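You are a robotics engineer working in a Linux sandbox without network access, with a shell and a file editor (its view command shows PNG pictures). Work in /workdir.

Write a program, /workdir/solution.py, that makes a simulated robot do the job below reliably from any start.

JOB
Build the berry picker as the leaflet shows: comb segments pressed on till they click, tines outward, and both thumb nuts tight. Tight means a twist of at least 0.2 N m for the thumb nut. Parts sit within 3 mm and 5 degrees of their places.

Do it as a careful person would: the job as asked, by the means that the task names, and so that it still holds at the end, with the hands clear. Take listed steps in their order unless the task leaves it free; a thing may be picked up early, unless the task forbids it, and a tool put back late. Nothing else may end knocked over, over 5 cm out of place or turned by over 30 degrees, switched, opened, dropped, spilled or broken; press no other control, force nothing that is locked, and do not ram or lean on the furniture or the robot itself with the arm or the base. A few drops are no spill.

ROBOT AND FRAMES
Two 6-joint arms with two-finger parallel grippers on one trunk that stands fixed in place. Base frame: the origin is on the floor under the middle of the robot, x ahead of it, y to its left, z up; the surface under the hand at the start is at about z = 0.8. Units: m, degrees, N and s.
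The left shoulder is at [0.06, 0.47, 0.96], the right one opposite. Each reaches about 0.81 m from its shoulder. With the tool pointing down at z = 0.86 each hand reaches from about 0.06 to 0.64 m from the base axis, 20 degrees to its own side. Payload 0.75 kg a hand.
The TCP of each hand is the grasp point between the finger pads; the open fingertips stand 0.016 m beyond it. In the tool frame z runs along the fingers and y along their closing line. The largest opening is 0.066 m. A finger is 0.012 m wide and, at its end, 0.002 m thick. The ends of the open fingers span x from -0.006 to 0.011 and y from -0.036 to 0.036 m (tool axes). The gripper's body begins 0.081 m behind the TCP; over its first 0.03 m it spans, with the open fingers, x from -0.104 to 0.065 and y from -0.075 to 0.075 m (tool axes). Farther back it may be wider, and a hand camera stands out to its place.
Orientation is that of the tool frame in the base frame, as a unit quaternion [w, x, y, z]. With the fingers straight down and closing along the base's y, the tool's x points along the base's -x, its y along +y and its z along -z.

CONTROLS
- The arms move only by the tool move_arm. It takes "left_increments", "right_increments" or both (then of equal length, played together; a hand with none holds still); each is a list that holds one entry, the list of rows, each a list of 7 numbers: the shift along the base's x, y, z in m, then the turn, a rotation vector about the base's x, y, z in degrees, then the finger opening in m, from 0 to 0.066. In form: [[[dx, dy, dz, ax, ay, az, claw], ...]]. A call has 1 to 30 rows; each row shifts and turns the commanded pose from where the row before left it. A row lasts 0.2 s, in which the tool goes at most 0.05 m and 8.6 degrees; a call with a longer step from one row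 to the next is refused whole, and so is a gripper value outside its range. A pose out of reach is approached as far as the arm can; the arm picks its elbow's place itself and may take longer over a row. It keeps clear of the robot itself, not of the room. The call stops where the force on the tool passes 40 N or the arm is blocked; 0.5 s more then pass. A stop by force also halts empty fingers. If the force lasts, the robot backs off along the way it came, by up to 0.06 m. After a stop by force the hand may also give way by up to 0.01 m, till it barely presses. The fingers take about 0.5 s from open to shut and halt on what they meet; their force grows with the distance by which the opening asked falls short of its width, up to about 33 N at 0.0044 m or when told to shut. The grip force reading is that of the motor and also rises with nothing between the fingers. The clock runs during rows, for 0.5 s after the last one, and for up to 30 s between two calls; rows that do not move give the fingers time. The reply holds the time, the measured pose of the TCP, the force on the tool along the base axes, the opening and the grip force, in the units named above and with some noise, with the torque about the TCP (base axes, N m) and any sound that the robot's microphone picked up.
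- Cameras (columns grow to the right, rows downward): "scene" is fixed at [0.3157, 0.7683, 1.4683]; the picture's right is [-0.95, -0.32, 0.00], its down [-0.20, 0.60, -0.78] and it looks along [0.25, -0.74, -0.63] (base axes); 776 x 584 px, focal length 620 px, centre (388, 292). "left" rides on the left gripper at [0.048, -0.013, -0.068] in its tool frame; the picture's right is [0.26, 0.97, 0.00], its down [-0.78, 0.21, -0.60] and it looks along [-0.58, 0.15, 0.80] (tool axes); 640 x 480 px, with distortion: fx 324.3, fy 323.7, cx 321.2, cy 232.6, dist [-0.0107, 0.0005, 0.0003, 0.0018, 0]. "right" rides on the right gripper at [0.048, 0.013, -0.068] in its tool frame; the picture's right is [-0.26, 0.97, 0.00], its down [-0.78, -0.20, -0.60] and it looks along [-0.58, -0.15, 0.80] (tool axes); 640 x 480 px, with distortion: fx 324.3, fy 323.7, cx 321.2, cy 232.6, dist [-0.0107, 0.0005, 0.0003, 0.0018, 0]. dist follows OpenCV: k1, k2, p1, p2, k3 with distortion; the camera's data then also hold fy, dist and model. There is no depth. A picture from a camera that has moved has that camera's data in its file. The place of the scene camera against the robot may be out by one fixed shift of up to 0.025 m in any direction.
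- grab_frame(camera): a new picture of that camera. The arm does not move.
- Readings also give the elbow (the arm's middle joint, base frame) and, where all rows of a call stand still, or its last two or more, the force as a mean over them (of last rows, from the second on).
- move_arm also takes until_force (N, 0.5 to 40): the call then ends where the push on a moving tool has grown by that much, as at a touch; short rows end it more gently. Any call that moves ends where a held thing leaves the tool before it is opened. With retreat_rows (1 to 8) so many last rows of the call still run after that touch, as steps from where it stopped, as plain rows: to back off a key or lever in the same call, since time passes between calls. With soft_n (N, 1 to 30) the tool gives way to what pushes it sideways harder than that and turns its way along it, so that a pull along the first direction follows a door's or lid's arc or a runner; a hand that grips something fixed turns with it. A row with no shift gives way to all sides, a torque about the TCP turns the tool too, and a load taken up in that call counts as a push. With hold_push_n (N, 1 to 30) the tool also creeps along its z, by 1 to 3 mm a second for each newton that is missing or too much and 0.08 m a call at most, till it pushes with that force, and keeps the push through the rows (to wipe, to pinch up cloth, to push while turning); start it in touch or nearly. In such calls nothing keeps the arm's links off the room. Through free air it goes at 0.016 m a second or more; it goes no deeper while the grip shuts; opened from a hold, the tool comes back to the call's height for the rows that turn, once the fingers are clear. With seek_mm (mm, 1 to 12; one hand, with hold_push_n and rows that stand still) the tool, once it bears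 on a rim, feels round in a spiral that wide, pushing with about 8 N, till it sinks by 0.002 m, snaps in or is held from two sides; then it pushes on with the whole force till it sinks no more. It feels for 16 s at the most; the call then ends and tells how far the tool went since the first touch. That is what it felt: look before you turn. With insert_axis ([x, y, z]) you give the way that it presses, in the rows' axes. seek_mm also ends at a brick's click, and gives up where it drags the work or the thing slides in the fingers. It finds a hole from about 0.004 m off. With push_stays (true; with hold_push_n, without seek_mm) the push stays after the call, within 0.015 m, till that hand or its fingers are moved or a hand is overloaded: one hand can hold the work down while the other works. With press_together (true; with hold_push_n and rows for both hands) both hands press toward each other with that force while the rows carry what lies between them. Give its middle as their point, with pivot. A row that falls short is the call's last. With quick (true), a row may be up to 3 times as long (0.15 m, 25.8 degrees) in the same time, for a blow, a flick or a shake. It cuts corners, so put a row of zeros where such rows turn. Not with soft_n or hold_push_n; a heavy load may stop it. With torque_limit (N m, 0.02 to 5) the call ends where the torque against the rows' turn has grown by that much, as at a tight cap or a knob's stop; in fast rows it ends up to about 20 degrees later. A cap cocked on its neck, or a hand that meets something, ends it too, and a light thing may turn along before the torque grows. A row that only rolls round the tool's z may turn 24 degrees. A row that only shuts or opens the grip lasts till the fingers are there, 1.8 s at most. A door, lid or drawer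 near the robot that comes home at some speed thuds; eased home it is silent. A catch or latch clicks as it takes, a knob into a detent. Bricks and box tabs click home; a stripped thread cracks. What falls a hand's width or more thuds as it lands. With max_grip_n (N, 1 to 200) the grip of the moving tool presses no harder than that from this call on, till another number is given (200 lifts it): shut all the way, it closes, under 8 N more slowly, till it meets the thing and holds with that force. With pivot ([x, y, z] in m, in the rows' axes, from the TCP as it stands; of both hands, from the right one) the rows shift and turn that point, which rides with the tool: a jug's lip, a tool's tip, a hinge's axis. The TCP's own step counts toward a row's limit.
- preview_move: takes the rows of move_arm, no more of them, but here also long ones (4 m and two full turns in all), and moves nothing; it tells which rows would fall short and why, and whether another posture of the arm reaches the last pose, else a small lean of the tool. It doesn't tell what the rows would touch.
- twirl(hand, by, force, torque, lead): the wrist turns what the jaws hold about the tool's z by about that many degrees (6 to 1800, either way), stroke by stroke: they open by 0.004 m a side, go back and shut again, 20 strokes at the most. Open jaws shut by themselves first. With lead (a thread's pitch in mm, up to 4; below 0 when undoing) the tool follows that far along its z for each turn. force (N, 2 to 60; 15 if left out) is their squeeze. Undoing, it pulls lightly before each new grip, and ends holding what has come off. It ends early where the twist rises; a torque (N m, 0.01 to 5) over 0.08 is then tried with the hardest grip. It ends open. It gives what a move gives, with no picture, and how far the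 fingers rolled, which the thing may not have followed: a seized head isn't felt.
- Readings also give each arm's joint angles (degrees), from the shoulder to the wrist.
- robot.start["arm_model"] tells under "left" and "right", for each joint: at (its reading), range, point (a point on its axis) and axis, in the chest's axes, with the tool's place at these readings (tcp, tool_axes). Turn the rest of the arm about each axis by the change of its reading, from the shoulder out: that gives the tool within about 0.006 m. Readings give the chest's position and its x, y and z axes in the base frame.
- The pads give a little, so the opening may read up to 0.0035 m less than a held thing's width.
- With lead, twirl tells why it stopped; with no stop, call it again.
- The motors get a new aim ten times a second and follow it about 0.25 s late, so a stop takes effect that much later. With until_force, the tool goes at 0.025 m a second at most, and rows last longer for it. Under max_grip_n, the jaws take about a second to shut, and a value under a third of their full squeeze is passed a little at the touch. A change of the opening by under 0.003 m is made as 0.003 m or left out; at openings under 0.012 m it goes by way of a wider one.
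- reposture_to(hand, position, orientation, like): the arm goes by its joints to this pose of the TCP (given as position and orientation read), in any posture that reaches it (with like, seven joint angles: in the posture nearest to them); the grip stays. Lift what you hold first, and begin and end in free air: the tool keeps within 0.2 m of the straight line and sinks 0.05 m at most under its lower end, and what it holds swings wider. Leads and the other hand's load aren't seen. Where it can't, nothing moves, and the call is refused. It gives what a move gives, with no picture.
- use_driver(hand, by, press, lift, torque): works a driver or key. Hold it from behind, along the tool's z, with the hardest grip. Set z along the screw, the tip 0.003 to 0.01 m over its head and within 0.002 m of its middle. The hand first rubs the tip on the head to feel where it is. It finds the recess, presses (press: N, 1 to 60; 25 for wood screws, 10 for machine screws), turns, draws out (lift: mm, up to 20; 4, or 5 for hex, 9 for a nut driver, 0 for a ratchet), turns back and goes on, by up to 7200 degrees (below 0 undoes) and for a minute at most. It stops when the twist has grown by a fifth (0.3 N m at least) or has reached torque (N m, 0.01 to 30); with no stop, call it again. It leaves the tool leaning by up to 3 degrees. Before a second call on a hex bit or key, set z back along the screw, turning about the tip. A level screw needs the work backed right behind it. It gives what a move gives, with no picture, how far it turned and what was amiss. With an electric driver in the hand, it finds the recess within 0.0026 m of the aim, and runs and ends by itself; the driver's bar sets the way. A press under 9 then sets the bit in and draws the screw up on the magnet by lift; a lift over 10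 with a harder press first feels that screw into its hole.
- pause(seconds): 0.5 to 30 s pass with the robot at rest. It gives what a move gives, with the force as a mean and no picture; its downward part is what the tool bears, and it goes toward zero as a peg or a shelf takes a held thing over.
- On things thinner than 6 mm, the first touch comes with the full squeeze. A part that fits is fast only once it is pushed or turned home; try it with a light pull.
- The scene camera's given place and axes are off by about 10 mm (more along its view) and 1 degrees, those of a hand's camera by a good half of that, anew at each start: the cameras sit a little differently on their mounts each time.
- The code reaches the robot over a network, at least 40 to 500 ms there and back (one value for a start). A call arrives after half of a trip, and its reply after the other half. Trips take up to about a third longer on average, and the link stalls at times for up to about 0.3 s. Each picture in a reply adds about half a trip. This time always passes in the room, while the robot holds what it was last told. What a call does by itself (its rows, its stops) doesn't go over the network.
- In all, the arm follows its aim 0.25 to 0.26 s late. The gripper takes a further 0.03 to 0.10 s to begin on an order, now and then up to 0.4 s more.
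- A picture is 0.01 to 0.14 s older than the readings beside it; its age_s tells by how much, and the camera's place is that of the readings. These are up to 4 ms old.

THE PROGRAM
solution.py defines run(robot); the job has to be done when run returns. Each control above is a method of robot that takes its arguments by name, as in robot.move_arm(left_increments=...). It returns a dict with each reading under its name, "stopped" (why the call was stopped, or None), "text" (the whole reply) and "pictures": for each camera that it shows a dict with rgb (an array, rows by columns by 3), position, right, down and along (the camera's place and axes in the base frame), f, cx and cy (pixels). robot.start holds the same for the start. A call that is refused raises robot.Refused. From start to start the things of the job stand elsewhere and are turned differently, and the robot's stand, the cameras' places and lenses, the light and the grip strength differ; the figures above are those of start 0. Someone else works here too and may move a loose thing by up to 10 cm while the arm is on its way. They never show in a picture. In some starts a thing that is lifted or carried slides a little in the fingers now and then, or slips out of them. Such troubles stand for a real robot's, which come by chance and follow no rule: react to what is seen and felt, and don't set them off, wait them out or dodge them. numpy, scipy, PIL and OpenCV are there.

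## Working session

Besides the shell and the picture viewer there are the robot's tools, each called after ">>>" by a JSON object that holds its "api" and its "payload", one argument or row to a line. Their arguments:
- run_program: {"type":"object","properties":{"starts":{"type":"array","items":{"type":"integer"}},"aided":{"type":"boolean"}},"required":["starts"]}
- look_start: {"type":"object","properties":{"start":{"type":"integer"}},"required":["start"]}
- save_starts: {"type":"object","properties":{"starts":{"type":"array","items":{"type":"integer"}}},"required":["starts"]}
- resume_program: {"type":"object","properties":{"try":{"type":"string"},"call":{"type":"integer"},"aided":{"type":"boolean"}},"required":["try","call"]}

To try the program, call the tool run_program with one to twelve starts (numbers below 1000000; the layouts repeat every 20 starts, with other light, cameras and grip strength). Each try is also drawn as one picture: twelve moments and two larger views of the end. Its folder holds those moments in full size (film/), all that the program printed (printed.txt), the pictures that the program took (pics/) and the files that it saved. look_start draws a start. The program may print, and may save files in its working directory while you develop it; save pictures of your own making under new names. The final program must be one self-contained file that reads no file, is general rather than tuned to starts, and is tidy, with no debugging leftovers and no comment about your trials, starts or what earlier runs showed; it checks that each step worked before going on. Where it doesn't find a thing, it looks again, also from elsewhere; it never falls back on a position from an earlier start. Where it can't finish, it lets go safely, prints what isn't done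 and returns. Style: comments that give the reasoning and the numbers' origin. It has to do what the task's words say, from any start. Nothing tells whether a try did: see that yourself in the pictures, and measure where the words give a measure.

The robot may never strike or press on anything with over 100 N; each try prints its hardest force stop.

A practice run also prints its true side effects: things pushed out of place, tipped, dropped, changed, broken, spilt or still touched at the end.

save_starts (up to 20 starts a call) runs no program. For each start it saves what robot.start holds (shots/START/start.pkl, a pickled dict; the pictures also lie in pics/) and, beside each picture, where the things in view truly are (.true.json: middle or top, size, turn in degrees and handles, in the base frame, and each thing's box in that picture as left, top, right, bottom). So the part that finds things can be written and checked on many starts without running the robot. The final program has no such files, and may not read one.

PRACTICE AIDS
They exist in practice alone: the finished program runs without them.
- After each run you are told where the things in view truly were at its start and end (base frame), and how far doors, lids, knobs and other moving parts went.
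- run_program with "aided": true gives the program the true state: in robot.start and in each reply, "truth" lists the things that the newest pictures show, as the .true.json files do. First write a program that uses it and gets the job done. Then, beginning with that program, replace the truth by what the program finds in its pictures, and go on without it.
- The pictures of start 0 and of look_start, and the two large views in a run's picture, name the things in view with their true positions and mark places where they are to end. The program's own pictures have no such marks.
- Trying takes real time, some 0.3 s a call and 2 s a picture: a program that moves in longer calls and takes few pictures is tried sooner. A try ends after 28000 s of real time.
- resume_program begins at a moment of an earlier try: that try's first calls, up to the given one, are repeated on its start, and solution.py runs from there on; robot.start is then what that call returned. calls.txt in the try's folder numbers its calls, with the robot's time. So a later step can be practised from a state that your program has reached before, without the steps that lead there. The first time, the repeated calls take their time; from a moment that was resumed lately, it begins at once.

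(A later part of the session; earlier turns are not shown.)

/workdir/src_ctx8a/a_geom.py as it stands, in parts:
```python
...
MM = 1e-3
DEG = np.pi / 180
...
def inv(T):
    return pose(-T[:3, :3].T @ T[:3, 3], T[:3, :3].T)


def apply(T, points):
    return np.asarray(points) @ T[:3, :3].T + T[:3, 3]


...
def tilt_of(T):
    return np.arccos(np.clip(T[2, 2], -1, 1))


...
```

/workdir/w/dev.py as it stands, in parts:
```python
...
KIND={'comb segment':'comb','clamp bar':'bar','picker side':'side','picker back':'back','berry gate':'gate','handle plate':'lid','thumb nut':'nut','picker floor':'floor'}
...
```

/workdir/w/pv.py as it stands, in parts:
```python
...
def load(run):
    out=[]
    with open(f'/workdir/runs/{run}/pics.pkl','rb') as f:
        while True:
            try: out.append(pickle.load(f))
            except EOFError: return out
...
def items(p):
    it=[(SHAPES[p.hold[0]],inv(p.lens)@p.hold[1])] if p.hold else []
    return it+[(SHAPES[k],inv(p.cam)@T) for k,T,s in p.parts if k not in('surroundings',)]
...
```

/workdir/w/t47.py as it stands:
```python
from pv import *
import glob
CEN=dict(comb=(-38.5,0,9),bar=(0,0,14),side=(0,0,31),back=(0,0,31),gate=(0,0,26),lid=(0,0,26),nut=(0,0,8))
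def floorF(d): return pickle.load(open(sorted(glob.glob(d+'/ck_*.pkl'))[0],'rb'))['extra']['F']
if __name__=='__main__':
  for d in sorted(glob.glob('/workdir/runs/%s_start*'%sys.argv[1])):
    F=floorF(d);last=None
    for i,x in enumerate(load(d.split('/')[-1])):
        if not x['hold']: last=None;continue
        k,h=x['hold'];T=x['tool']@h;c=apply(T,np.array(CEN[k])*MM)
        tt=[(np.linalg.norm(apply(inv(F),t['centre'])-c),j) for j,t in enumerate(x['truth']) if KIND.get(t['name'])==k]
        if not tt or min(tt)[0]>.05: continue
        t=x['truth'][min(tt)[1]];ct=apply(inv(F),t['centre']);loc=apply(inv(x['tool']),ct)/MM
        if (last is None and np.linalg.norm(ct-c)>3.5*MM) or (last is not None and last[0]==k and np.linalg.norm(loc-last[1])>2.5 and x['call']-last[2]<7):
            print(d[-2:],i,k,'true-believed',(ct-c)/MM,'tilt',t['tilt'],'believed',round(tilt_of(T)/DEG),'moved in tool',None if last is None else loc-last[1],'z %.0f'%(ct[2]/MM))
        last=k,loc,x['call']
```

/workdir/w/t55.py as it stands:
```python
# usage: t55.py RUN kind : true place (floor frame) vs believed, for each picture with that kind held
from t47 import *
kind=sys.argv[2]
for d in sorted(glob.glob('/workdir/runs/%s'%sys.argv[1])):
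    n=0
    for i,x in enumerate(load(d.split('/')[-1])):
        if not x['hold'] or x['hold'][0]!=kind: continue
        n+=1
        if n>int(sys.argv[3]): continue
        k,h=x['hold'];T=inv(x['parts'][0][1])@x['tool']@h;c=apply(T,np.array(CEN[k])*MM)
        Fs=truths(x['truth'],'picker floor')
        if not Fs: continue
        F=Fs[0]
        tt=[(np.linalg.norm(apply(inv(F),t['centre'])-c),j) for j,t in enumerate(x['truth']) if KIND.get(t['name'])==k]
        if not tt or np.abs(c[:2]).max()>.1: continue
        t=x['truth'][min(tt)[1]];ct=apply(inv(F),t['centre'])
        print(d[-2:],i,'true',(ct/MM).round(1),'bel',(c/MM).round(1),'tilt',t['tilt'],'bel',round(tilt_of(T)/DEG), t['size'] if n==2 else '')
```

View /workdir/w/a.png

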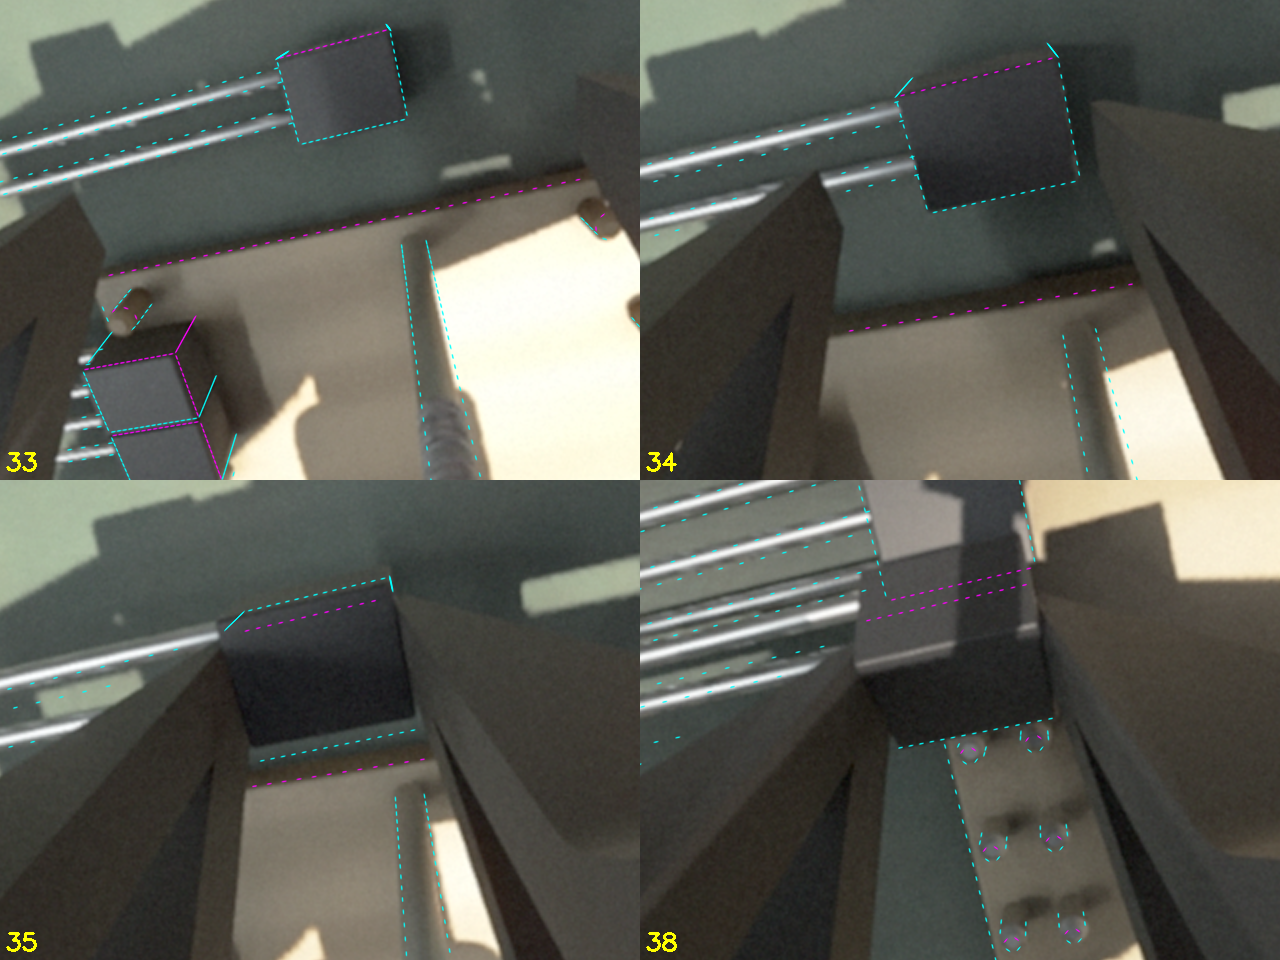

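```bash
cd /workdir && cat src/c_pic.py
```

```text
# ---------------------------------------------------------------------------
# Pictures, and fitting a model's edges to them.
# ---------------------------------------------------------------------------
class Picture:
    def __init__(self, data):
        self.rgb = np.asarray(data['rgb'])
        self.smooth = cv2.GaussianBlur(self.rgb.astype(np.float32), (0, 0), 0.6)
        self.f = np.array([data['f'], data.get('fy', data['f'])])
        self.centre = np.array([data['cx'], data['cy']])
        self.dist = np.array(data.get('dist', np.zeros(5)), float)
        u, _, vt = np.linalg.svd(np.c_[data['right'], data['down'], data['along']])
        self.told = pose(data['position'], u @ vt)
        self.free = np.ones(self.rgb.shape[:2], bool)           # not covered by the fingers
        self.claimed = np.zeros(self.rgb.shape[:2], np.uint8)   # on an edge of something known

    def project(self, points):
        """Pixels of points that are given in the camera's axes."""
        xy = points[..., :2] / np.maximum(points[..., 2:], 5 * MM)
        x, y = np.moveaxis(np.clip(xy, -2, 2), -1, 0)
        k1, k2, p1, p2, k3 = self.dist
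        r2 = x * x + y * y
        k = 1 + r2 * (k1 + r2 * (k2 + r2 * k3))
        return np.stack([x * k + 2 * p1 * x * y + p2 * (r2 + 2 * x * x),
                         y * k + 2 * p2 * x * y + p1 * (r2 + 2 * y * y)], -1) * self.f + self.centre

    def rays(self, pixels):
        matrix = np.array([[self.f[0], 0, self.centre[0]], [0, self.f[1], self.centre[1]], [0, 0, 1]])
        xy = cv2.undistortPoints(np.array(pixels, float).reshape(-1, 1, 2), matrix, self.dist)[:, 0]
        return np.c_[xy, np.ones(len(xy))]

    def shows(self, pixels, border=3):
        height, width = self.free.shape
        u, v = np.moveaxis(np.round(pixels).astype(int), -1, 0)
        inside = (u >= border) & (u < width - border) & (v >= border) & (v < height - border)
        return inside & self.free[v.clip(0, height - 1), u.clip(0, width - 1)]

    def sample(self, pixels, image=None):
        pixels = pixels.astype(np.float32)
        return cv2.remap(self.smooth if image is None else image, pixels[..., 0], pixels[..., 1],
                         cv2.INTER_CUBIC, borderMode=cv2.BORDER_REPLICATE)


def hues(rgb):
    """log(R/G) and log(G/B), which a shadow leaves alone; the 12 calms the noise in the dark."""
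    logs = np.log(np.maximum(rgb, 0) + 12)
    return logs[..., 0] - logs[..., 1], logs[..., 1] - logs[..., 2], logs.mean(-1)


def soft(value, low, high):
    return np.clip((value - low) / (high - low), 0, 1)


def likeness(stuff, inner, outer):
    """How well (0.1 to 1) the colours on the two sides of an outline suit the part's stuff."""
    (u1, v1, l1), (u0, v0, l0) = hues(inner), hues(outer)
    glare = soft(l1 - l0, 0.1, 0.3) * soft(inner.min(-1), 140, 190)
    dark = soft(inner.max(-1), 200, 150) * (0.5 + 0.5 * soft(l0 - l1, -0.1, 0.1))
    grey = soft(v0 - u0 - v1 + u1, 0.06, 0.16) * soft(np.abs(u1) + np.abs(v1), 0.22, 0.14) * soft(l1, 5.55, 5.4)
    suits = np.choose(stuff, [
        soft(u1 - u0 + 0.3 * (v1 - v0), -0.02, 0.1) * soft(u1, 0.6, 0.4),    # wood
        soft(u1 - u0, 0.03, 0.25) * soft(u1, 0.15, 0.35),                    # red
        np.maximum(soft(v1 - v0, 0.03, 0.2) * soft(v1, 0.15, 0.35), glare),  # yellow, brass
        np.maximum(dark, grey),                                              # black, grey in the sun
        np.ones_like(u1),                                                    # metal mirrors anything
        soft(l0 - l1, 0.0, 0.2),                                             # hole
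        soft(u0 - u1, 0.0, 0.08),                                            # green board
        np.ones_like(u1)])                                                   # tine
    return 0.1 + 0.9 * suits


def visible_edges(picture, shape, T, others=()):
    """The model's edge points that the picture can show, for the model at T in the camera's axes.
    others are (shape, pose in the camera's axes) of things that may stand in the way."""
    eye = inv(T)[:3, 3]
    points, out, rim, seen = shape.outline(eye)
    in_camera = apply(T, points)
    pixels = picture.project(in_camera)
    keep = np.flatnonzero(seen & picture.shows(pixels) & (in_camera[:, 2] > 15 * MM))
    keep = keep[~shape.hides(points[keep], eye)]
    for other, U in others:
        back = inv(U)
        keep = keep[~other.hides(apply(back, in_camera[keep]), back[:3, 3], slack=-0.5 * MM)]
    along = picture.project(apply(T, points[keep] + shape.tangents[keep] * 0.2 * MM)) - pixels[keep]
    normal = unit(along)[:, ::-1] * (1, -1)
    outward = picture.project(apply(T, points[keep] + out[keep] * 0.2 * MM)) - pixels[keep]
    normal *= np.where((normal * outward).sum(1) < 0, -1, 1)[:, None]
    return keep, points[keep], pixels[keep], normal, rim[keep]


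def edge_profiles(picture, pixels, normal, stuff, rim, reach):
    """Along each point's normal, at whole pixels from -reach to reach: how much there is an
    edge (0 to 1, only at the steepest places), and where exactly it lies."""
    steps = np.arange(-reach - 3, reach + 4)
    line = pixels[:, None] + normal[:, None] * steps[:, None]
    aside = normal[:, None, ::-1] * (1.2, -1.2)
    before, here, after = (picture.sample(line + k * aside) for k in (-1, 0, 1))
    colour = (before + here + after) / 3
    slope = np.linalg.norm(colour[:, 2:] - colour[:, :-2], axis=2) / 2
    left, middle, right = slope[:, 1:-3], slope[:, 2:-2], slope[:, 3:-1]
    peak = (middle > left) & (middle >= right) & picture.shows(line[:, 3:-3], 2)
    where = steps[3:-3] + np.clip(0.5 * (left - right) / np.minimum(left - 2 * middle + right, -1e-6), -0.5, 0.5)
    # An edge that crosses the model's edge at an angle is not that edge.
    skew = np.linalg.norm(after - before, axis=2)[:, 3:-3] / 2.4
    contrast = middle / (2.0 + 0.03 * colour[:, 3:-3].mean(2))
    worth = peak * contrast ** 2 / (1 + contrast ** 2) * soft(skew / (middle + 1), 0.7, 0.3)
    worth *= 1 - 0.7 * picture.sample(line[:, 3:-3], picture.claimed)
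    suits = likeness(stuff[:, None], colour[:, 1:-5], colour[:, 5:-1])
    return worth * np.where(rim[:, None], suits, 0.7), where


def pixel_slopes(picture, T, points, normal):
    """How far each edge point moves along its normal for a small step of T."""
    p = apply(T, points)
    n = normal * picture.f
    g = np.c_[n, -(n * p[:, :2]).sum(1) / p[:, 2]] / p[:, 2:] @ T[:3, :3]
    return np.c_[g, np.cross(points, g)]


class Fit:
    """A model's pose in the camera's axes (T), what the picture alone tells about it (info,
    with pull, the gradient at T), and the share of the edge points in view that were met (score).
    count is the number of these points, and firm that of those which are not on tines."""

    def __init__(self, T, stuff, score=0.0, info=np.zeros((6, 6)), pull=np.zeros(6)):
        self.T, self.score, self.info, self.pull = T, score, info, pull
        self.count, self.firm = len(stuff), np.sum(stuff != TINE)


# Edges are found to about 0.4 px, but neighbours err alike; so each counts as 1.2 px.
EDGE_NOISE = 1.2


def refine(picture, shape, T, guess, covariance, others=(), widths=(3.0, 1.8, 1.1, 0.8)):
    """Draws the model from T onto the nearest edges, ever more narrowly."""
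    prior = np.linalg.inv(covariance)
    for width in widths:
        keep, points, pixels, normal, rim = visible_edges(picture, shape, T, others)
        if len(keep) < 8:
            return Fit(guess, shape.stuff[keep])
        worth, where = edge_profiles(picture, pixels, normal, shape.stuff[keep], rim, int(2.5 * width) + 1)
        J = pixel_slopes(picture, T, points, normal)
        gone, step = between(guess, T), np.zeros(6)
        for _ in range(5):
            miss = where - (J @ step)[:, None]
            share = worth * np.exp(-0.5 * (miss / width) ** 2)
            met = share.max(1)
            share *= TRUST[shape.stuff[keep], None] / (share.sum(1, keepdims=True) + 0.15)
            info = (J.T * share.sum(1)) @ J / EDGE_NOISE ** 2
            pull = J.T @ (share * miss).sum(1) / EDGE_NOISE ** 2
            change = np.linalg.solve(info + prior, pull - prior @ (gone + step))
            step += change
        T = nudge(T, step)
    score = np.average(met, weights=np.sqrt(TRUST[shape.stuff[keep]]))
    return Fit(T, shape.stuff[keep], score, info, pull - info @ change)


def fit(picture, shape, guess, covariance, others=(), tries=3):
    """The best pose near a guess. Many poses that the guess allows are scored against the edge
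    profiles, the best ones are bred on, and the winners are refined."""
    keep, points, pixels, normal, rim = visible_edges(picture, shape, guess, others)
    if len(keep) < 8:
        return Fit(guess, shape.stuff[keep])
    rng = np.random.default_rng(len(keep))
    some = rng.permutation(len(keep))[:260]
    root = np.linalg.cholesky(covariance)
    J = pixel_slopes(picture, guess, points[some], normal[some]) @ root
    reach = int(np.clip(2.8 * np.percentile(np.linalg.norm(J, axis=1), 85), 5, 70))
    worth, _ = edge_profiles(picture, pixels[some], normal[some], shape.stuff[keep[some]], rim[some], reach)
    # In these axes the guess is a unit ball, and gain tells the pixels moved for a unit step.
    _, gain, axes = np.linalg.svd(J / np.sqrt(len(some)), full_matrices=False)
    J, root = J @ axes.T, root @ axes.T
    offsets = np.arange(-reach, reach + 1)
    rows = np.arange(len(some))
    crowd = rng.normal(size=(2500, 6)) * np.where(gain > 2, 1.2, 0.3)
    for width in (4.0, 3.0, 2.2, 1.6, 1.2):
        bell = np.exp(-0.5 * (np.arange(-10, 11) / width) ** 2)
        padded = np.pad(worth, ((0, 0), (10, 10)))
        near = np.max([padded[:, i:i + len(offsets)] * b for i, b in enumerate(bell) if b > 0.05], axis=0)
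        near[:, [0, -1]] = 0
        cells = np.clip(np.rint(crowd @ J.T).astype(int) + reach, 0, 2 * reach)
        scores = near[rows, cells].mean(1) - 0.004 * (crowd ** 2).sum(1)
        best = distinct(crowd[np.argsort(-scores)[:300]], gain, 1.5 * width, 10)
        jitter = rng.normal(size=(len(best), 90, 6)) * np.minimum(0.5 * width / gain, 0.5)
        jitter[:, 0] = 0
        crowd = (best[:, None] + jitter).reshape(-1, 6)
    fits = [refine(picture, shape, nudge(guess, root @ c), guess, covariance, others)
            for c in distinct(best, gain, 3.0, tries)]
    for f in fits:      # a pose must not gain by hiding the edges that don't suit it
        f.score *= min(f.count / len(keep), 1)
    return max(fits, key=lambda f: f.score - 0.004 * surprise(between(guess, f.T), covariance))


def distinct(crowd, gain, pixels, most):
    """The first few of the crowd that lie that many pixels from each other."""
    kept = []
    while len(crowd) and len(kept) < most:
        kept.append(crowd[0])
        crowd = crowd[np.linalg.norm((crowd - crowd[0]) * gain, axis=1) > pixels]
    return np.array(kept)


def surprise(step, covariance):
    return step @ np.linalg.solve(covariance, step)
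```

```bash
cd /workdir && awk '/pic 69 call/{f=1} f' runs/031_start74/log.txt | grep -v "cand\|   no " | cut -c1-330 | head -78 | grep -v "\[pic 8[0-9]"
```

```text
  [pic 69 call 260]
   fit floor 0.48 n343/484 [ 0.1 -0.4  0.4 -0.   0.   0.1]
TRUTH floor [-46.  66.  -2.] [('comb', -53.5, 27.8, 10.0, 0, 0), ('comb', -53.9, 9.8, 10.0, 0, 1), ('comb', -53.2, 45.8, 10.0, 0, 0)]
CHECKPOINT 260 comb 10:54:27 cpu 184 t 438.4 565.8
carry comb left 2.5 lean 20 [-0.16  0.3  -0.  ] [-0.1   0.06  0.01]
  [pic 70 call 264]
   fit comb 0.43 n52/111 [ 1.3  0.2 -0.1 -0.   0.   0.9]
  [pic 71 call 266]
   fit comb 0.36 n55/92 [ 0.3 -0.1 -0.4 -0.   0.  -0.3]
   hover [-0.18  1.04 -0.83  0.09 -0.19 -0.24]
   at part [-0.36 -0.08 -0.23 -0.32  0.05  0.14]
   gap 0.0214 0.022
  [pic 72 call 272]
   fit held comb 0.51 n31/81 [-0.  -0.3  0.   0.   0.  -0.1]
  [pic 73 call 275]
   fit held comb 0.54 n33/84 [ 0.  -0.9 -0.   0.2  0.  -0.1]
   fit floor 0.50 n207/248 [ 0.1  0.   0.1 -0.  -0.   0.1]
   hover [ 1.97  2.05 -1.85] [ 0.53 -0.1   0.17]
  [pic 74 call 279]
   fit held comb 0.56 n33/84 [ 0.  -0.9  0.   0.2  0.  -0.1]
   fit floor 0.56 n227/249 [-0.  -0.2  0.1  0.  -0.   0.1]
   miss [[2.0, 2.3, -1.8], [2.0, 2.4, -1.8]]
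   hover [ 0.54  0.28 -1.07] [-0.01  0.23 -0.02]
  [pic 75 call 283]
   fit held comb 0.55 n33/84 [ 0.  -0.9  0.1  0.2  0.  -0.1]
   fit floor 0.54 n231/263 [-0.2  0.1  0.  -0.  -0.   0. ]
   miss [[0.8, 0.2, -0.9], [0.8, 0.2, -1.0]]
   ENTRY comb 0 loops 2 sunk [[0.1, -0.2, 3.8], [0.1, -0.1, 3.7]] [3.4, -4.1, 15.5] time_s: 621.9
   hover [-4.45 -1.13 -3.16] [ 0.19  0.2  -0.31]
  [pic 76 call 291]
   fit held comb 0.56 n33/84 [ 0.  -0.9 -0.   0.2  0.  -0.1]
   fit floor 0.45 n220/252 [-3.8 -1.3  1.7  0.1  0.2 -0.8]
   miss [[-0.6, -0.8, -5.2], [-0.6, -0.6, -5.1]]
   hover [-1.19 -0.1  -1.06] [0.16 0.09 0.03]
  [pic 77 call 295]
   fit held comb 0.59 n33/84 [ 0.  -0.9  0.   0.2  0.  -0.1]
   fit floor 0.26 n239/276 [-1.9 -0.   2.2  0.2  0.3 -1.6]
   fit floor 0.26 n242/279 [-1.9 -0.   2.   0.2  0.2 -1.7]
Trying again: the floor is not where it was
TRUE [('bar', -3.0, -201.0, 14.0, -85.0, 0), ('side', 80.0, 280.0, 37.0, -90.0, 0), ('side', 80.0, 220.0, 37.0, -90.0, 0), ('back', 130.0, -250.0, 37.0, -90.0, 0), ('gate', 80.0, -250.0, 32.0, -90.0, 0), ('lid', -43.0, -378.0, 25.0, 173.0, 0), ('comb', -21.0, 365.0, 9.0, 125.0, 0), ('comb', -144.0, 59.0, 33.0, -93.0, 2), ('comb'
CHECKPOINT 296 trouble 10:57:22 cpu 194 t 629.5 573.6
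  [pic 78 call 300]
   fit held comb 0.26 n33/85 [-0.  -1.1 -0.   0.2 -0.  -0.1]
   put down [  7.1    3.15 -15.39  -1.12   0.12  -0.53]
  [pic 79 call 309]
floor again 0.48601192730062265 [-109.28  151.23    0.35   -0.32   -2.85  162.65]
  [pic 90 call 334]
  [pic 91 call 336]
  [pic 92 call 338]
found comb 0.50 [197. 481.  -4.] -175 91
found comb 0.50 [197. 481.  -4.] -175 91
carry comb left 1.2 lean 5 [-0.04  0.25 -0.  ] [-0.1   0.21  0.01]
  [pic 93 call 341]
   fit comb 0.41 n91/108 [ 0.6  0.5  0.1  0.2 -0.   0.1]
  [pic 94 call 343]
   fit comb 0.46 n91/103 [-0.1 -0.2  0.   0.2 -0.   0.1]
   hover [-0.79 -1.68 -0.05  0.2   0.17  0.25]
   at part [-0.76  0.44 -1.11 -0.18 -0.27  0.01]
   gap 0.0214 0.022
  [pic 95 call 349]
   fit held comb 0.49 n63/123 [-0.1  0.1 -0.1  0.2  0.1 -0. ]
  [pic 96 call 351]
   fit held comb 0.45 n63/122 [-0.1  0.1  0.   0.3  0.1  0.1]
   fit floor 0.07 n209/311 [ 2.8 -3.5 -0.2  0.   0.1 -0.3]
   fit floor 0.06 n260/403 [ -3.9 -13.2   0.2  -0.   -0.    3.4]
Trying again: the floor is not where it was
TRUE [('bar', -3.0, -201.0, 14.0, -85.0, 0), ('side', 80.0, 280.0, 37.0, -90.0, 0), ('side', 80.0, 220.0, 37.0, -90.0, 0), ('back', 130.0, -250.0, 37.0, -90.0, 0), ('gate', 80.0, -250.0, 32.0, -90.0, 0), ('lid', -43.0, -378.0, 25.0, 173.0, 0), ('comb', -21.0, 365.0, 9.0, 125.0, 0), ('comb', -139.0, 23.0, 9.0, -117.0, 178), ('com
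CHECKPOINT 352 trouble 11:03:30 cpu 279 t 791.6 769.9
```

```bash
cd /workdir && cat > w/st.py <<'E'
import sys,glob,re,collections,numpy as np
R=collections.defaultdict(list)
for d in sorted(glob.glob('/workdir/runs/%s_start*/log.txt'%sys.argv[1])):
    s=d.split('start')[-1][:-8];cur=None
    for l in open(d):
        if l.startswith('carry'): cur=[s+l.split()[2][0]];R[l.split()[1]].append(cur)
        if cur is None: continue
        m=re.match(r'\s+ENTRY \w+ (\d+) loops (\d+) sunk (\[\[.*?\]\])',l)
        if m: cur.append('%.1f'%np.mean(eval(m[3]),0)[2]+('!' if 'snap' in l else ''))
        m=re.match(r'\s+push (\d+)',l)
        if m and 'snap' in l: cur.append('c'+m[1])
        if 'SLID' in l: cur.append('S')
        if l.startswith('Trying'): cur.append('T('+l[18:].strip()+')')
for k,v in R.items():
    n=2 if k in('side',) else 1
    odd=[c for c in v if sum(x[0].isdigit() or x[0]=='-' for x in c[1:])>n or any(x[0]=='T' for x in c[1:])]
    ok=[c for c in v if c not in odd]
    print(k,len(v),'plain',len(ok),'sunk',np.percentile([float(x.strip('!')) for c in ok for x in c[1:] if x[0].isdigit()] or [0],[0,10,50,100]).round(1),dict(collections.Counter(x for c in ok for x in c[1:] if x[0] in 'cS')))
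    for c in odd: print('    ',' '.join(c)[:170])
E
python w/st.py 031
```

```text
comb 88 plain 79 sunk [3.8 4.  4.8 8.6] {'c12': 51, 'S': 6, 'c16': 13}
     63l T(comb is not where it was)
     65l S -0.2 4.5 c16
     67l T(comb is not where it was)
     74r S S 3.0 1.0 1.0 1.2 1.0 0.9 1.0 0.7 T(comb does not go on) S
     74l 3.8 T(floor is not where it was)
     74l T(floor is not where it was) T(floor is not where it was) T(floor is not where it was) T(floor is not where it was) T(floor is not where it was) T(floor is not where 
     75l 0.9 5.2 c12
     79l T(comb is not where it was)
     79r S 1.1 4.1 c12
bar 15 plain 14 sunk [5.  5.7 6.1 7.4] {'S': 1}
     65r T(bar has slipped out of the fingers)
side 33 plain 31 sunk [ 3.9  5.   6.2 11.4] {'S': 3}
     60r 6.1 3.9 T(side does not go home)
     75l 11.0 6.2 T(side does not go home)
back 19 plain 14 sunk [5.5 5.5 6.2 7.5] {'S': 1}
     60l 0.0 0.9 4.6
     67l S 3.6 11.7
     75l 6.0 T(back does not go home)
     75l 9.4 T(back is not to be seen in the fingers)
     75l 8.2 T(back is not to be seen in the fingers)
gate 13 plain 0 sunk [0. 0. 0. 0.] {}
     60r 6.7 5.9
     61r 7.3 6.9
     63r 8.1 S S T(gate sits too crooked in the fingers) T(gate sits too crooked in the fingers) T(gate sits too crooked in the fingers) T(gate sits too crooked in the fingers
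     63r 5.5 6.0
     64r S 8.1 5.8
     65r 8.0 7.2
     67r S 6.6 S -17.5 -15.9 -15.7 -15.0 -15.2 -14.6 -14.1 -14.9 T(gate does not go on) 6.7 -13.8 -13.5 -13.6 -12.6 -12.9 -12.7 -12.2 -12.5 T(gate does not go on) 7.2 -12.1 -1
     67r 5.3 6.3 S
     69r 6.2 7.2 T(gate does not sit in its place)
     72r 6.1 6.1
     73r 4.2 S 4.0 S
     75r 7.1 S S T(gate sits too crooked in the fingers) T(gate sits too crooked in the fingers) T(gate sits too crooked in the fingers) T(gate sits too crooked in the fingers
     79r 7.2 6.2
lid 10 plain 8 sunk [4.2 4.2 5.6 9.8] {'S': 3}
     61r 4.1 T(lid is not to be seen in the fingers)
     67r 3.7 8.8
nut 26 plain 20 sunk [3.9 5.3 7.1 9.3] {'S': 1}
     60l T(nut is not where it was)
     61r T(nut has slipped out of the fingers)
     61r T(nut is not where it was)
     61r -0.1 0.5 -0.2 5.3
     65r 7.8 T(floor has turned with the nut)
     65r 5.9 T(floor is not where it was)
```

```bash
cd /workdir && for s in 60 75; do echo == $s; n=$(grep -n "side does not go home" runs/031_start$s/log.txt | head -1 | cut -d: -f1); head -$n runs/031_start$s/log.txt | tail -26 | cut -c1-130 | grep -v "fit floor"; done; cd w; python t55.py 031_start60 side 30 | tail -16 | cut -c1-90
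```

```text
== 60
  [pic 88 call 307]
   fit held side 0.64 n65/65 [ 0.3  0.2 -0.3  0.3  0.3 -0.1]
   miss [[-0.8, -0.0, -0.8]]
   ENTRY side 0 loops 1 sunk [[-0.3, -0.4, 6.1]] [-0.3, 0.6, 3.3] time_s: 542.7
  [pic 89 call 310]
   fit held side 0.60 n66/66 [ 0.2  0.1 -0.3  0.2  0.4 -0.1]
   CHECK [[-0.1, -0.2, 6.4]]
   hover [ 0.1  -0.06  0.57] [0.01 0.14 0.05]
  [pic 90 call 314]
   fit held side 0.62 n66/66 [ 0.2 -0.1 -0.3  0.1  0.3 -0.2]
   miss [[-0.0, -0.6, 0.9]]
   ENTRY side 0 loops 1 sunk [[0.2, -0.5, 3.9]] [-1.3, 0.8, 6.8] time_s: 551.3
  [pic 91 call 317]
   fit held side 0.59 n63/63 [ 0.3 -0.3  0.2 -0.2 -0.2 -0.3]
   CHECK [[0.1, 0.0, 2.8]]
   seat [0.45 1.34 9.75] [-3.7, -1.1, 19.3] time_s: 554.8
   push 5 [0.45 1.54 9.85] [2.5, 3.7, 12.7] time_s: 556.4
  [pic 92 call 321]
   fit held side 0.55 n62/62 [ 0.1 -1.2  0.2 -0.9 -0.1 -0.8]
   SEATED side [ 0.33  0.41 10.95 -0.06 -0.67 -0.8 ] False
Trying again: the side does not go home
== 75
  [pic 105 call 362]
   fit held side 0.57 n78/78 [0.4 0.2 0.6 0.4 0.  0. ]
   miss [[-0.7, 0.3, 0.3]]
   ENTRY side 0 loops 2 sunk [[2.6, -1.8, 11.0]] [2.9, -3.8, 3.8] time_s: 640.4
  [pic 106 call 366]
   fit held side 0.60 n79/79 [ 0.5 -0.5  0.8  0.2 -0.1 -0.5]
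   CHECK [[2.2, -0.9, 11.3]]
   hover [-0.66 -1.05  2.03] [-0.09 -0.   -0.05]
  [pic 107 call 370]
   fit held side 0.44 n79/79 [ 0.4  0.   0.7  0.5 -0.1 -0.2]
   miss [[-0.7, 0.1, 1.4]]
   ENTRY side 0 loops 1 sunk [[0.2, -0.3, 6.2]] [2.5, -13.1, 7.3] time_s: 648.9
  [pic 108 call 373]
   fit held side 0.38 n79/79 [ 0.4  0.4  0.8  0.6 -0.2  0.1]
   CHECK [[0.3, -1.2, 6.2]]
   seat [-0.2  -1.38  7.31] [0.5, -7.9, 12.7] time_s: 652.0
   push 5 [ 0.   -0.87  7.47] [-2.4, 5.7, 10.4] time_s: 653.6
  [pic 109 call 377]
   fit held side 0.31 n79/79 [0.2 1.2 0.5 1.  0.1 0.7]
   SEATED side [ 0.35 -0.2   8.14 -0.58 -0.74  0.88] False
Trying again: the side does not go home
60 75 true [  0.  62. 119.] bel [ -0.4  61.3 118.5] tilt 0 bel 0 
60 76 true [ 0. 61. 61.] bel [-0.2 61.  61.3] tilt 0 bel 0 
60 77 true [-1. 61. 47.] bel [-0.4 61.4 47.1] tilt 0 bel 0 
60 78 true [-1. 62. 41.] bel [-0.9 61.4 40.9] tilt 0 bel 0 
60 87 true [  4. -63. 141.] bel [  2.6 -63.8 140.6] tilt 0 bel 0 
60 88 true [  0. -62. 129.] bel [ -1.  -61.5 128.9] tilt 0 bel 0 
60 89 true [  1. -61. 120.] bel [ -0.1 -60.9 119.1] tilt 0 bel 0 
60 90 true [  1. -62.  60.] bel [ -0.  -61.5  60. ] tilt 0 bel 0 
60 91 true [ -0.1 -61.   52. ] bel [ -0.4 -60.6  50.3] tilt 1 bel 0 
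60 92 true [ -0.1 -61.   52. ] bel [  0.1 -59.6  50.9] tilt 1 bel 1 
60 102 true [ -1.1 -61.  142. ] bel [ -1.1 -62.  142.1] tilt 1 bel 0 
60 103 true [ -1.1 -61.  128. ] bel [ -0.4 -61.7 128.8] tilt 0 bel 0 
60 104 true [ -1.1 -61.  119. ] bel [ -0.3 -62.  119.4] tilt 0 bel 0 
60 105 true [ -0.1 -62.   61. ] bel [  0.6 -62.1  60.7] tilt 0 bel 0 
60 106 true [ -0.1 -62.   48. ] bel [  0.3 -62.5  48.7] tilt 0 bel 0 
60 107 true [ -0.1 -61.   41. ] bel [  0.3 -61.9  41.1] tilt 0 bel 1 
```

```bash
cd /workdir/w; python t55.py 031_start75 side 30 | head -9 | cut -c1-90; python t55.py 031_start75 back 40 | cut -c1-90; cd ..;  awk '/^carry back/{f=1} f' runs/031_start75/log.txt | grep "carry back\|held back\|SLID\|ENTRY back\|SEATED back\|  seat\|Trying\|gap" | cut -c1-130 | head -52
```

```text
75 93 true [ -3.  58. 139.] bel [ -3.9  58.1 142.2] tilt 2 bel 0 [0.013, 0.13, 0.062]
75 94 true [ -1.  62. 129.] bel [ -0.3  61.4 127.8] tilt 1 bel 0 
75 95 true [  0.  62. 121.] bel [  0.5  62.2 119.7] tilt 1 bel 0 
75 96 true [ 0. 62. 62.] bel [ 0.6 61.7 60.1] tilt 1 bel 0 
75 97 true [ 0. 62. 50.] bel [ 0.4 61.6 48.4] tilt 1 bel 0 
75 98 true [ 1. 61. 41.] bel [ 0.9 60.8 39.7] tilt 1 bel 0 
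75 103 true [ -4. -63. 147.] bel [ -4.5 -62.1 143. ] tilt 2 bel 0 
75 104 true [  0. -62. 129.] bel [ -1.1 -61.7 125.4] tilt 1 bel 0 
75 105 true [  0. -62. 132.] bel [ -0.6 -61.6 128.5] tilt 1 bel 0 
75 134 true [ 38.   4. 107.] bel [ 39.2   5.5 106.6] tilt 1 bel 1 
75 135 true [59.  0. 59.] bel [59.2  1.3 57.9] tilt 0 bel 0 
75 136 true [58. -1. 55.] bel [58.3  0.9 54.6] tilt 0 bel 0 
75 137 true [57.  0. 59.] bel [58.5  0.2 58.1] tilt 0 bel 0 
75 138 true [58.  0. 47.] bel [59.   0.4 46.8] tilt 0 bel 0 
75 139 true [58.  0. 44.] bel [58.8 -0.  43.3] tilt 0 bel 0 
75 149 true [ 37.   2. 114.] bel [ 37.2   2.4 113.1] tilt 0 bel 0 
75 150 true [60.  2. 60.] bel [59.3  0.9 58.7] tilt 1 bel 1 
75 151 true [59.  1. 59.] bel [59.6  0.7 57.4] tilt 0 bel 1 
75 152 true [59.  1. 45.] bel [59.  -0.2 44. ] tilt 0 bel 0 
75 153 true [59.  0. 41.] bel [59.2 -0.7 39.5] tilt 0 bel 1 
75 163 true [ 35.   1. 113.] bel [ 34.4   0.  112. ] tilt 0 bel 0 
75 164 true [59.  1. 60.] bel [59.4  0.5 58.9] tilt 0 bel 1 
75 165 true [59.  1. 47.] bel [57.3  1.2 45.3] tilt 0 bel 1 
75 193 true [ 38.   -1.7 116. ] bel [ 35.7  -0.8 114.5] tilt 0 bel 0 
75 194 true [60.  1. 59.] bel [59.   1.3 57.5] tilt 0 bel 0 
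75 195 true [59. -0. 60.] bel [58.8  0.1 58.8] tilt 0 bel 0 
75 196 true [59. -0. 48.] bel [59.5  0.2 47. ] tilt 0 bel 0 
75 197 true [60.  0. 41.] bel [59.6 -0.9 39.6] tilt 0 bel 1 
carry back right 2.6 lean 20 [ 0.13 -0.25  0.  ] [-0.17 -0.18  0.  ]
   gap 0.0109 0.012
   fit held back 0.55 n101/101 [-0.1  0.1  0.6  0.1 -0.1  0.1]
   fit held back 0.36 n104/104 [ 0.1  0.3 -0.2 -0.1 -0.  -0.3]
   fit      SLID 0.58 n106/106 [ 0.  -4.1 -3.  -6.7 -0.2  0.1]
carry back left 2.1 lean 20 [-0.18 -0.18  0.  ] [ 0.01 -0.04  0.01]
   gap 0.0109 0.012
   fit held back 0.62 n78/78 [-0.3 -0.7 -0.5 -0.1  0.2  0.1]
   fit held back 0.60 n78/78 [-0.3 -0.3 -0.4 -0.1  0.2  0. ]
   fit held back 0.59 n78/78 [-0.1 -0.7 -0.5 -0.1  0.   0. ]
   fit held back 0.56 n77/77 [-0.1 -0.7 -0.4 -0.1  0.   0.1]
   fit held back 0.60 n77/77 [-0.1 -0.7 -0.4 -0.   0.1  0. ]
   ENTRY back 0 loops 3 sunk [[-0.2, -0.5, 5.9], [-0.3, -0.5, 6.1]] [0.7, -2.9, 3.4] time_s: 860.7
   fit held back 0.56 n77/77 [-0.1 -0.7 -0.4 -0.  -0.  -0. ]
   seat [ 0.28 -0.12  1.22] [-5.4, 4.0, 6.2] time_s: 863.8
   fit held back 0.55 n78/78 [-0.1 -0.6 -0.5 -0.1  0.   0. ]
   SEATED back [-0.04  0.18  4.6  -0.24  0.03 -0.37] False
Trying again: the back does not go home
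   fit held back 0.49 n78/78 [-0.2 -0.7 -0.6 -0.2  0.1  0. ]
carry back left 2.2 lean -20 [ 0.02  0.1  -0.  ] [ 0.01 -0.04  0.01]
   gap 0.0109 0.012
   fit held back 0.68 n98/98 [ 0.4  0.4  0.1  0.  -0.5 -0.1]
   fit held back 0.73 n98/98 [ 0.4  0.5  0.1  0.1 -0.5 -0.2]
   fit held back 0.37 n98/98 [ 0.2  0.2 -0.1  0.  -0.2 -0.2]
   fit held back 0.40 n97/97 [ 0.2  0.2 -0.1 -0.1 -0.2 -0.1]
   ENTRY back 0 loops 2 sunk [[0.1, -0.1, 9.5], [0.2, -0.1, 9.4]] [4.6, -4.9, 3.1] time_s: 958.8
   fit held back 0.27 n97/97 [ 0.1  0.  -0.1 -0.2 -0.2 -0.1]
   seat [ 0.37 -0.19 -0.82] [7.8, -7.4, 9.6] time_s: 962.2
   fit held back 0.24 n96/96 [ 0.1 -0.1  0.1 -0.5 -0.1 -0.3]
Trying again: the back is not to be seen in the fingers
   fit held back 0.63 n97/97 [ 0.2 -0.3  0.  -0.8 -0.2 -0.2]
carry back left 4.5 lean -15 [ 0.05  0.06 -0.  ] [ 0.02 -0.04  0.01]
   gap 0.0112 0.012
   fit held back 0.65 n90/90 [-0.2  0.1 -0.2  0.1  0.1 -0.1]
   fit held back 0.72 n91/91 [-0.1  0.  -0.2 -0.1  0.1 -0.1]
   fit held back 0.38 n91/91 [-0.1 -0.1 -0.1 -0.2  0.1 -0.2]
   ENTRY back 0 loops 1 sunk [[1.9, -1.5, 8.6], [1.8, -1.5, 7.9]] [0.8, -1.6, 3.4] time_s: 1054.5
   fit held back 0.26 n91/91 [ 0.3 -0.1 -0.1 -0.4 -0.2  0.3]
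Trying again: the back is not to be seen in the fingers
   fit held back 0.66 n90/90 [ 0.3 -0.6  0.1 -0.7 -0.1  0.3]
carry back left 4.3 lean 15 [ 0.05  0.06 -0.  ] [ 0.02 -0.04  0.01]
   gap 0.0109 0.012
   fit held back 0.50 n70/70 [ 0.5 -0.3 -0.4 -0.1 -0.5 -0.2]
   fit held back 0.63 n70/70 [ 0.3 -0.2 -0.2  0.  -0.3 -0.2]
   fit held back 0.67 n71/71 [ 0.3 -0.2 -0.2 -0.  -0.3 -0.2]
   fit held back 0.71 n71/71 [ 0.3 -0.2 -0.2 -0.  -0.3 -0.2]
   ENTRY back 0 loops 2 sunk [[-0.6, -0.0, 6.1], [-0.4, -0.0, 6.2]] [0.9, -2.0, 2.8] time_s: 1307.9
   fit held back 0.58 n71/71 [-0.1 -0.2 -0.1  0.   0.1 -0.1]
   seat [ 0.85 -0.37 -0.02] [9.4, -8.4, 10.5] time_s: 1311.3
   fit held back 0.59 n71/71 [-0.4 -0.2 -0.2 -0.1  0.4  0.1]
   SEATED back [-0.43  1.15  0.14  0.41  0.29  0.02] False
   gap 0.005 0.0078
```

```bash
cd /workdir && awk '/^carry nut/{f=1} f' runs/031_start65/log.txt | grep "strokes\|STROKE\|truth\|Trying\|floor again\|fit floor" | cut -c1-150 | grep -B14 -A5 "Trying" | head -70;  n=$(grep -n "lid is not to be" runs/031_start61/log.txt | head -1 | cut -d: -f1); head -$n runs/031_start61/log.txt | tail -14 | cut -c1-130
```

```text
   fit floor 0.55 n126/126 [ 1.9  0.8 -0.6 -0.2  0.1  1. ]
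      truth [([0.446, 0.015, 0.905], 45.0, 0)] [([0.439, -0.047], -86.0)]
   STROKE total 4.38 peak 0.00 31.9 time_s: 1264.9
   fit floor 0.58 n124/124 [ 0.5  0.6 -0.4 -0.1  0.1  0.4]
      truth [([0.446, 0.015, 0.905], -58.0, 0)] [([0.439, -0.047], -85.0)]
   STROKE total 4.67 peak 0.00 32.4 time_s: 1279.5
   fit floor 0.55 n124/124 [ 0.1  1.1 -0.5 -0.1  0.1  0.6]
      truth [([0.445, 0.017, 0.904], -163.0, 0)] [([0.439, -0.046], -85.0)]
   STROKE total 4.96 peak 0.00 31.9 time_s: 1294.8
   fit floor 0.54 n126/126 [ 0.8  1.7 -0.5 -0.1  0.1  0.9]
      truth [([0.445, 0.018, 0.904], 93.0, 0)] [([0.44, -0.044], -84.0)]
   STROKE total 5.25 peak 0.05 32.0 time_s: 1309.1
   fit floor 0.56 n125/125 [ 0.5  0.8 -0.3 -0.1  0.1  0.6]
      truth [([0.444, 0.019, 0.904], -12.0, 0)] [([0.441, -0.043], -83.0)]
Trying again: the floor has turned with the nut
floor again 0.5649559674739927 [-0.47 -0.18  0.   -0.09 -0.7  -0.33]
strokes left -20 -300.0 -390.0
   fit floor 0.38 n633/678 [-0.3 -0.3 -0.8 -0.2 -0.2 -0.2]
   fit floor 0.38 n633/678 [-0.3 -0.3 -0.8 -0.2 -0.2 -0.2]
   fit floor 0.43 n421/421 [-0.3  0.3  0.  -0.1  0.1  0.2]
--
   fit floor 0.29 n422/560 [ 0.2 -0.5 -0.5 -0.1  0.   0.4]
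   fit floor 0.29 n422/560 [ 0.2 -0.5 -0.5 -0.1  0.   0.4]
      truth [([0.444, 0.019, 0.903], 66.0, 0), ([0.461, -0.103, 0.908], 140.0, 0)] [([0.441, -0.043], -82.0)]
   STROKE total 1.50 peak 0.04 31.6 time_s: 1581.7
   fit floor 0.30 n426/556 [-0.3  0.3 -0.5 -0.   0.  -0.2]
   fit floor 0.30 n426/556 [-0.3  0.3 -0.5 -0.   0.  -0.2]
      truth [([0.444, 0.019, 0.903], 66.0, 0), ([0.46, -0.103, 0.907], -38.0, 0)] [([0.441, -0.043], -82.0)]
   STROKE total 2.00 peak 0.01 31.5 time_s: 1599.2
   fit floor 0.29 n422/559 [-0.  -1.2 -0.6 -0.1  0.   0.2]
   fit floor 0.30 n422/559 [-0.  -1.2 -0.6 -0.1  0.   0.2]
      truth [([0.444, 0.019, 0.903], 66.0, 0), ([0.461, -0.103, 0.907], 142.0, 0)] [([0.441, -0.044], -82.0)]
   STROKE total 2.50 peak 0.03 31.7 time_s: 1616.9
   fit floor 0.28 n431/573 [-0.1 -0.6 -0.8 -0.1  0.  -0.3]
   fit floor 0.28 n431/573 [-0.1 -0.6 -0.9 -0.1  0.  -0.3]
Trying again: the floor is not where it was
floor again 0.5895134541972409 [-0.18 -0.3  -0.06  0.02 -0.13 -0.51]
strokes right -5 -255.0 -405.0
   fit floor 0.49 n185/185 [ 0.5 -0.1 -0.9 -0.1 -0.1 -0.1]
   fit floor 0.50 n134/134 [ 0.5  0.  -0.9 -0.1 -0.1 -0. ]
      truth [([0.444, 0.018, 0.903], 66.0, 0), ([0.461, -0.104, 0.906], -37.0, 0)] [([0.441, -0.044], -82.0)]
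  [pic 149 call 533]
   fit held lid 0.46 n157/157 [-0.6  3.1  0.7  4.5  0.5  0.1]
   fit floor 0.82 n0/26 [-0.  0. -0. -0. -0. -0.]
   miss [[0.3, -0.0, -0.8], [0.1, -0.0, -0.1]]
   ENTRY lid 0 loops 2 sunk [[0.1, 0.4, 4.4], [-0.5, 0.4, 3.7]] [13.7, 17.6, 1.9] time_s: 1013.8
  [pic 150 call 536]
   fit held lid 0.20 n189/189 [ 0.1 -0.8  0.7 -1.1  0.2  0.1]
   fit floor 0.77 n0/42 [-0. -0. -0. -0. -0. -0.]
   CHECK [[0.1, 0.4, 4.4], [-0.5, 0.4, 3.7]]
   seat [ 0.58 -1.54  5.6 ] [5.2, 7.8, 2.7] time_s: 1019.1
   push 5 [-0.24 -1.61  1.07] [-1.9, -3.2, 4.9] time_s: 1020.8
  [pic 151 call 540]
   fit held lid 0.19 n189/189 [-0.1 -1.   0.8 -1.2  0.3 -0. ]
Trying again: the lid is not to be seen in the fingers
```

```bash
cd /workdir/w; cat > t57.py <<'E'
# true tilt of the held part vs believed, per picture
from t47 import *
for d in sorted(glob.glob('/workdir/runs/%s'%sys.argv[1])):
    F=floorF(d);D=load(d.split('/')[-1]);out=[]
    for i,x in enumerate(D[:-1]):
        y=D[i+1]
        if not x['hold'] or x['hold'][0]!=sys.argv[2]: continue
        k,h=y['hold'] or x['hold'];T=x['tool']@h;c=apply(T,np.array(CEN[k])*MM)
        tt=[(np.linalg.norm(apply(inv(F),t['centre'])-c),j) for j,t in enumerate(x['truth']) if KIND.get(t['name'])==k]
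        if not tt: continue
        t=x['truth'][min(tt)[1]];ct=apply(inv(F),t['centre'])
        out.append('%d z%.0f %s %d/%.0f'%(i,ct[2]/MM,','.join('%.0f'%v for v in (ct-c)/MM),t['tilt'],tilt_of(T)/DEG))
    print(d[-2:],' | '.join(out))
E
python t57.py '031_start*' lid | sed 's/-0\b/0/g'
```

```text
60 137 z54 -1,0,1 3/3 | 138 z136 0,0,1 1/1 | 139 z120 1,0,0 1/1 | 140 z123 1,0,0 0/0 | 141 z114 0,0,0 0/0 | 142 z97 0,0,0 0/1
61 146 z54 -1,1,1 0/0 | 147 z137 1,0,1 4/4 | 148 z124 0,0,1 1/1 | 149 z125 1,0,0 0/0 | 150 z117 0,1,1 1/0 | 151 z100 0,1,2 2/0 | 152 z57 -2,0,2 6/0 | 161 z53 0,0,1 0/0 | 162 z137 0,0,1 1/1 | 163 z124 1,0,1 0/0 | 164 z127 1,-1,1 0/1 | 165 z117 1,-1,0 1/0 | 166 z97 0,-1,1 0/1
63 173 z53 -1,0,1 1/1 | 174 z136 1,0,1 1/1 | 175 z124 1,0,1 1/1 | 176 z126 1,1,1 0/0 | 177 z117 1,0,1 0/0 | 178 z97 1,0,0 0/1
64 130 z54 -2,-1,1 0/0 | 131 z136 1,0,0 1/1 | 132 z126 1,0,0 1/0 | 133 z114 1,0,1 0/0 | 134 z97 0,0,2 0/0
65 154 z52 0,1,2 0/0 | 155 z136 1,0,1 1/1 | 156 z124 0,0,1 0/0 | 157 z116 0,0,1 0/0 | 158 z97 0,0,1 0/1
67 344 z53 -1,0,0 0/0 | 345 z135 1,0,1 3/3 | 346 z122 1,0,0 1/1 | 347 z125 1,0,0 0/1 | 348 z131 1,0,0 2/2 | 349 z129 0,0,1 1/1 | 350 z113 0,0,0 0/0 | 351 z97 0,0,0 0/1
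69 
72 126 z53 0,0,1 0/0 | 127 z137 0,1,1 0/0 | 128 z125 0,0,1 0/0 | 129 z127 0,1,1 0/0 | 130 z118 0,0,0 0/0 | 131 z100 1,1,4 0/1
73 120 z53 -1,0,0 3/2 | 121 z135 0,1,0 1/1 | 122 z124 0,0,0 0/0 | 123 z119 1,0,0 0/0 | 124 z123 1,1,0 0/0 | 125 z125 0,1,0 0/0 | 126 z111 0,1,0 1/1 | 127 z97 0,1,0 0/1
74 
75 
79 135 z53 0,0,0 1/1 | 136 z136 0,-1,1 0/1 | 137 z125 0,0,0 0/0 | 138 z128 1,-1,1 0/0 | 139 z115 1,0,1 0/0 | 140 z97 0,0,0 0/1
```

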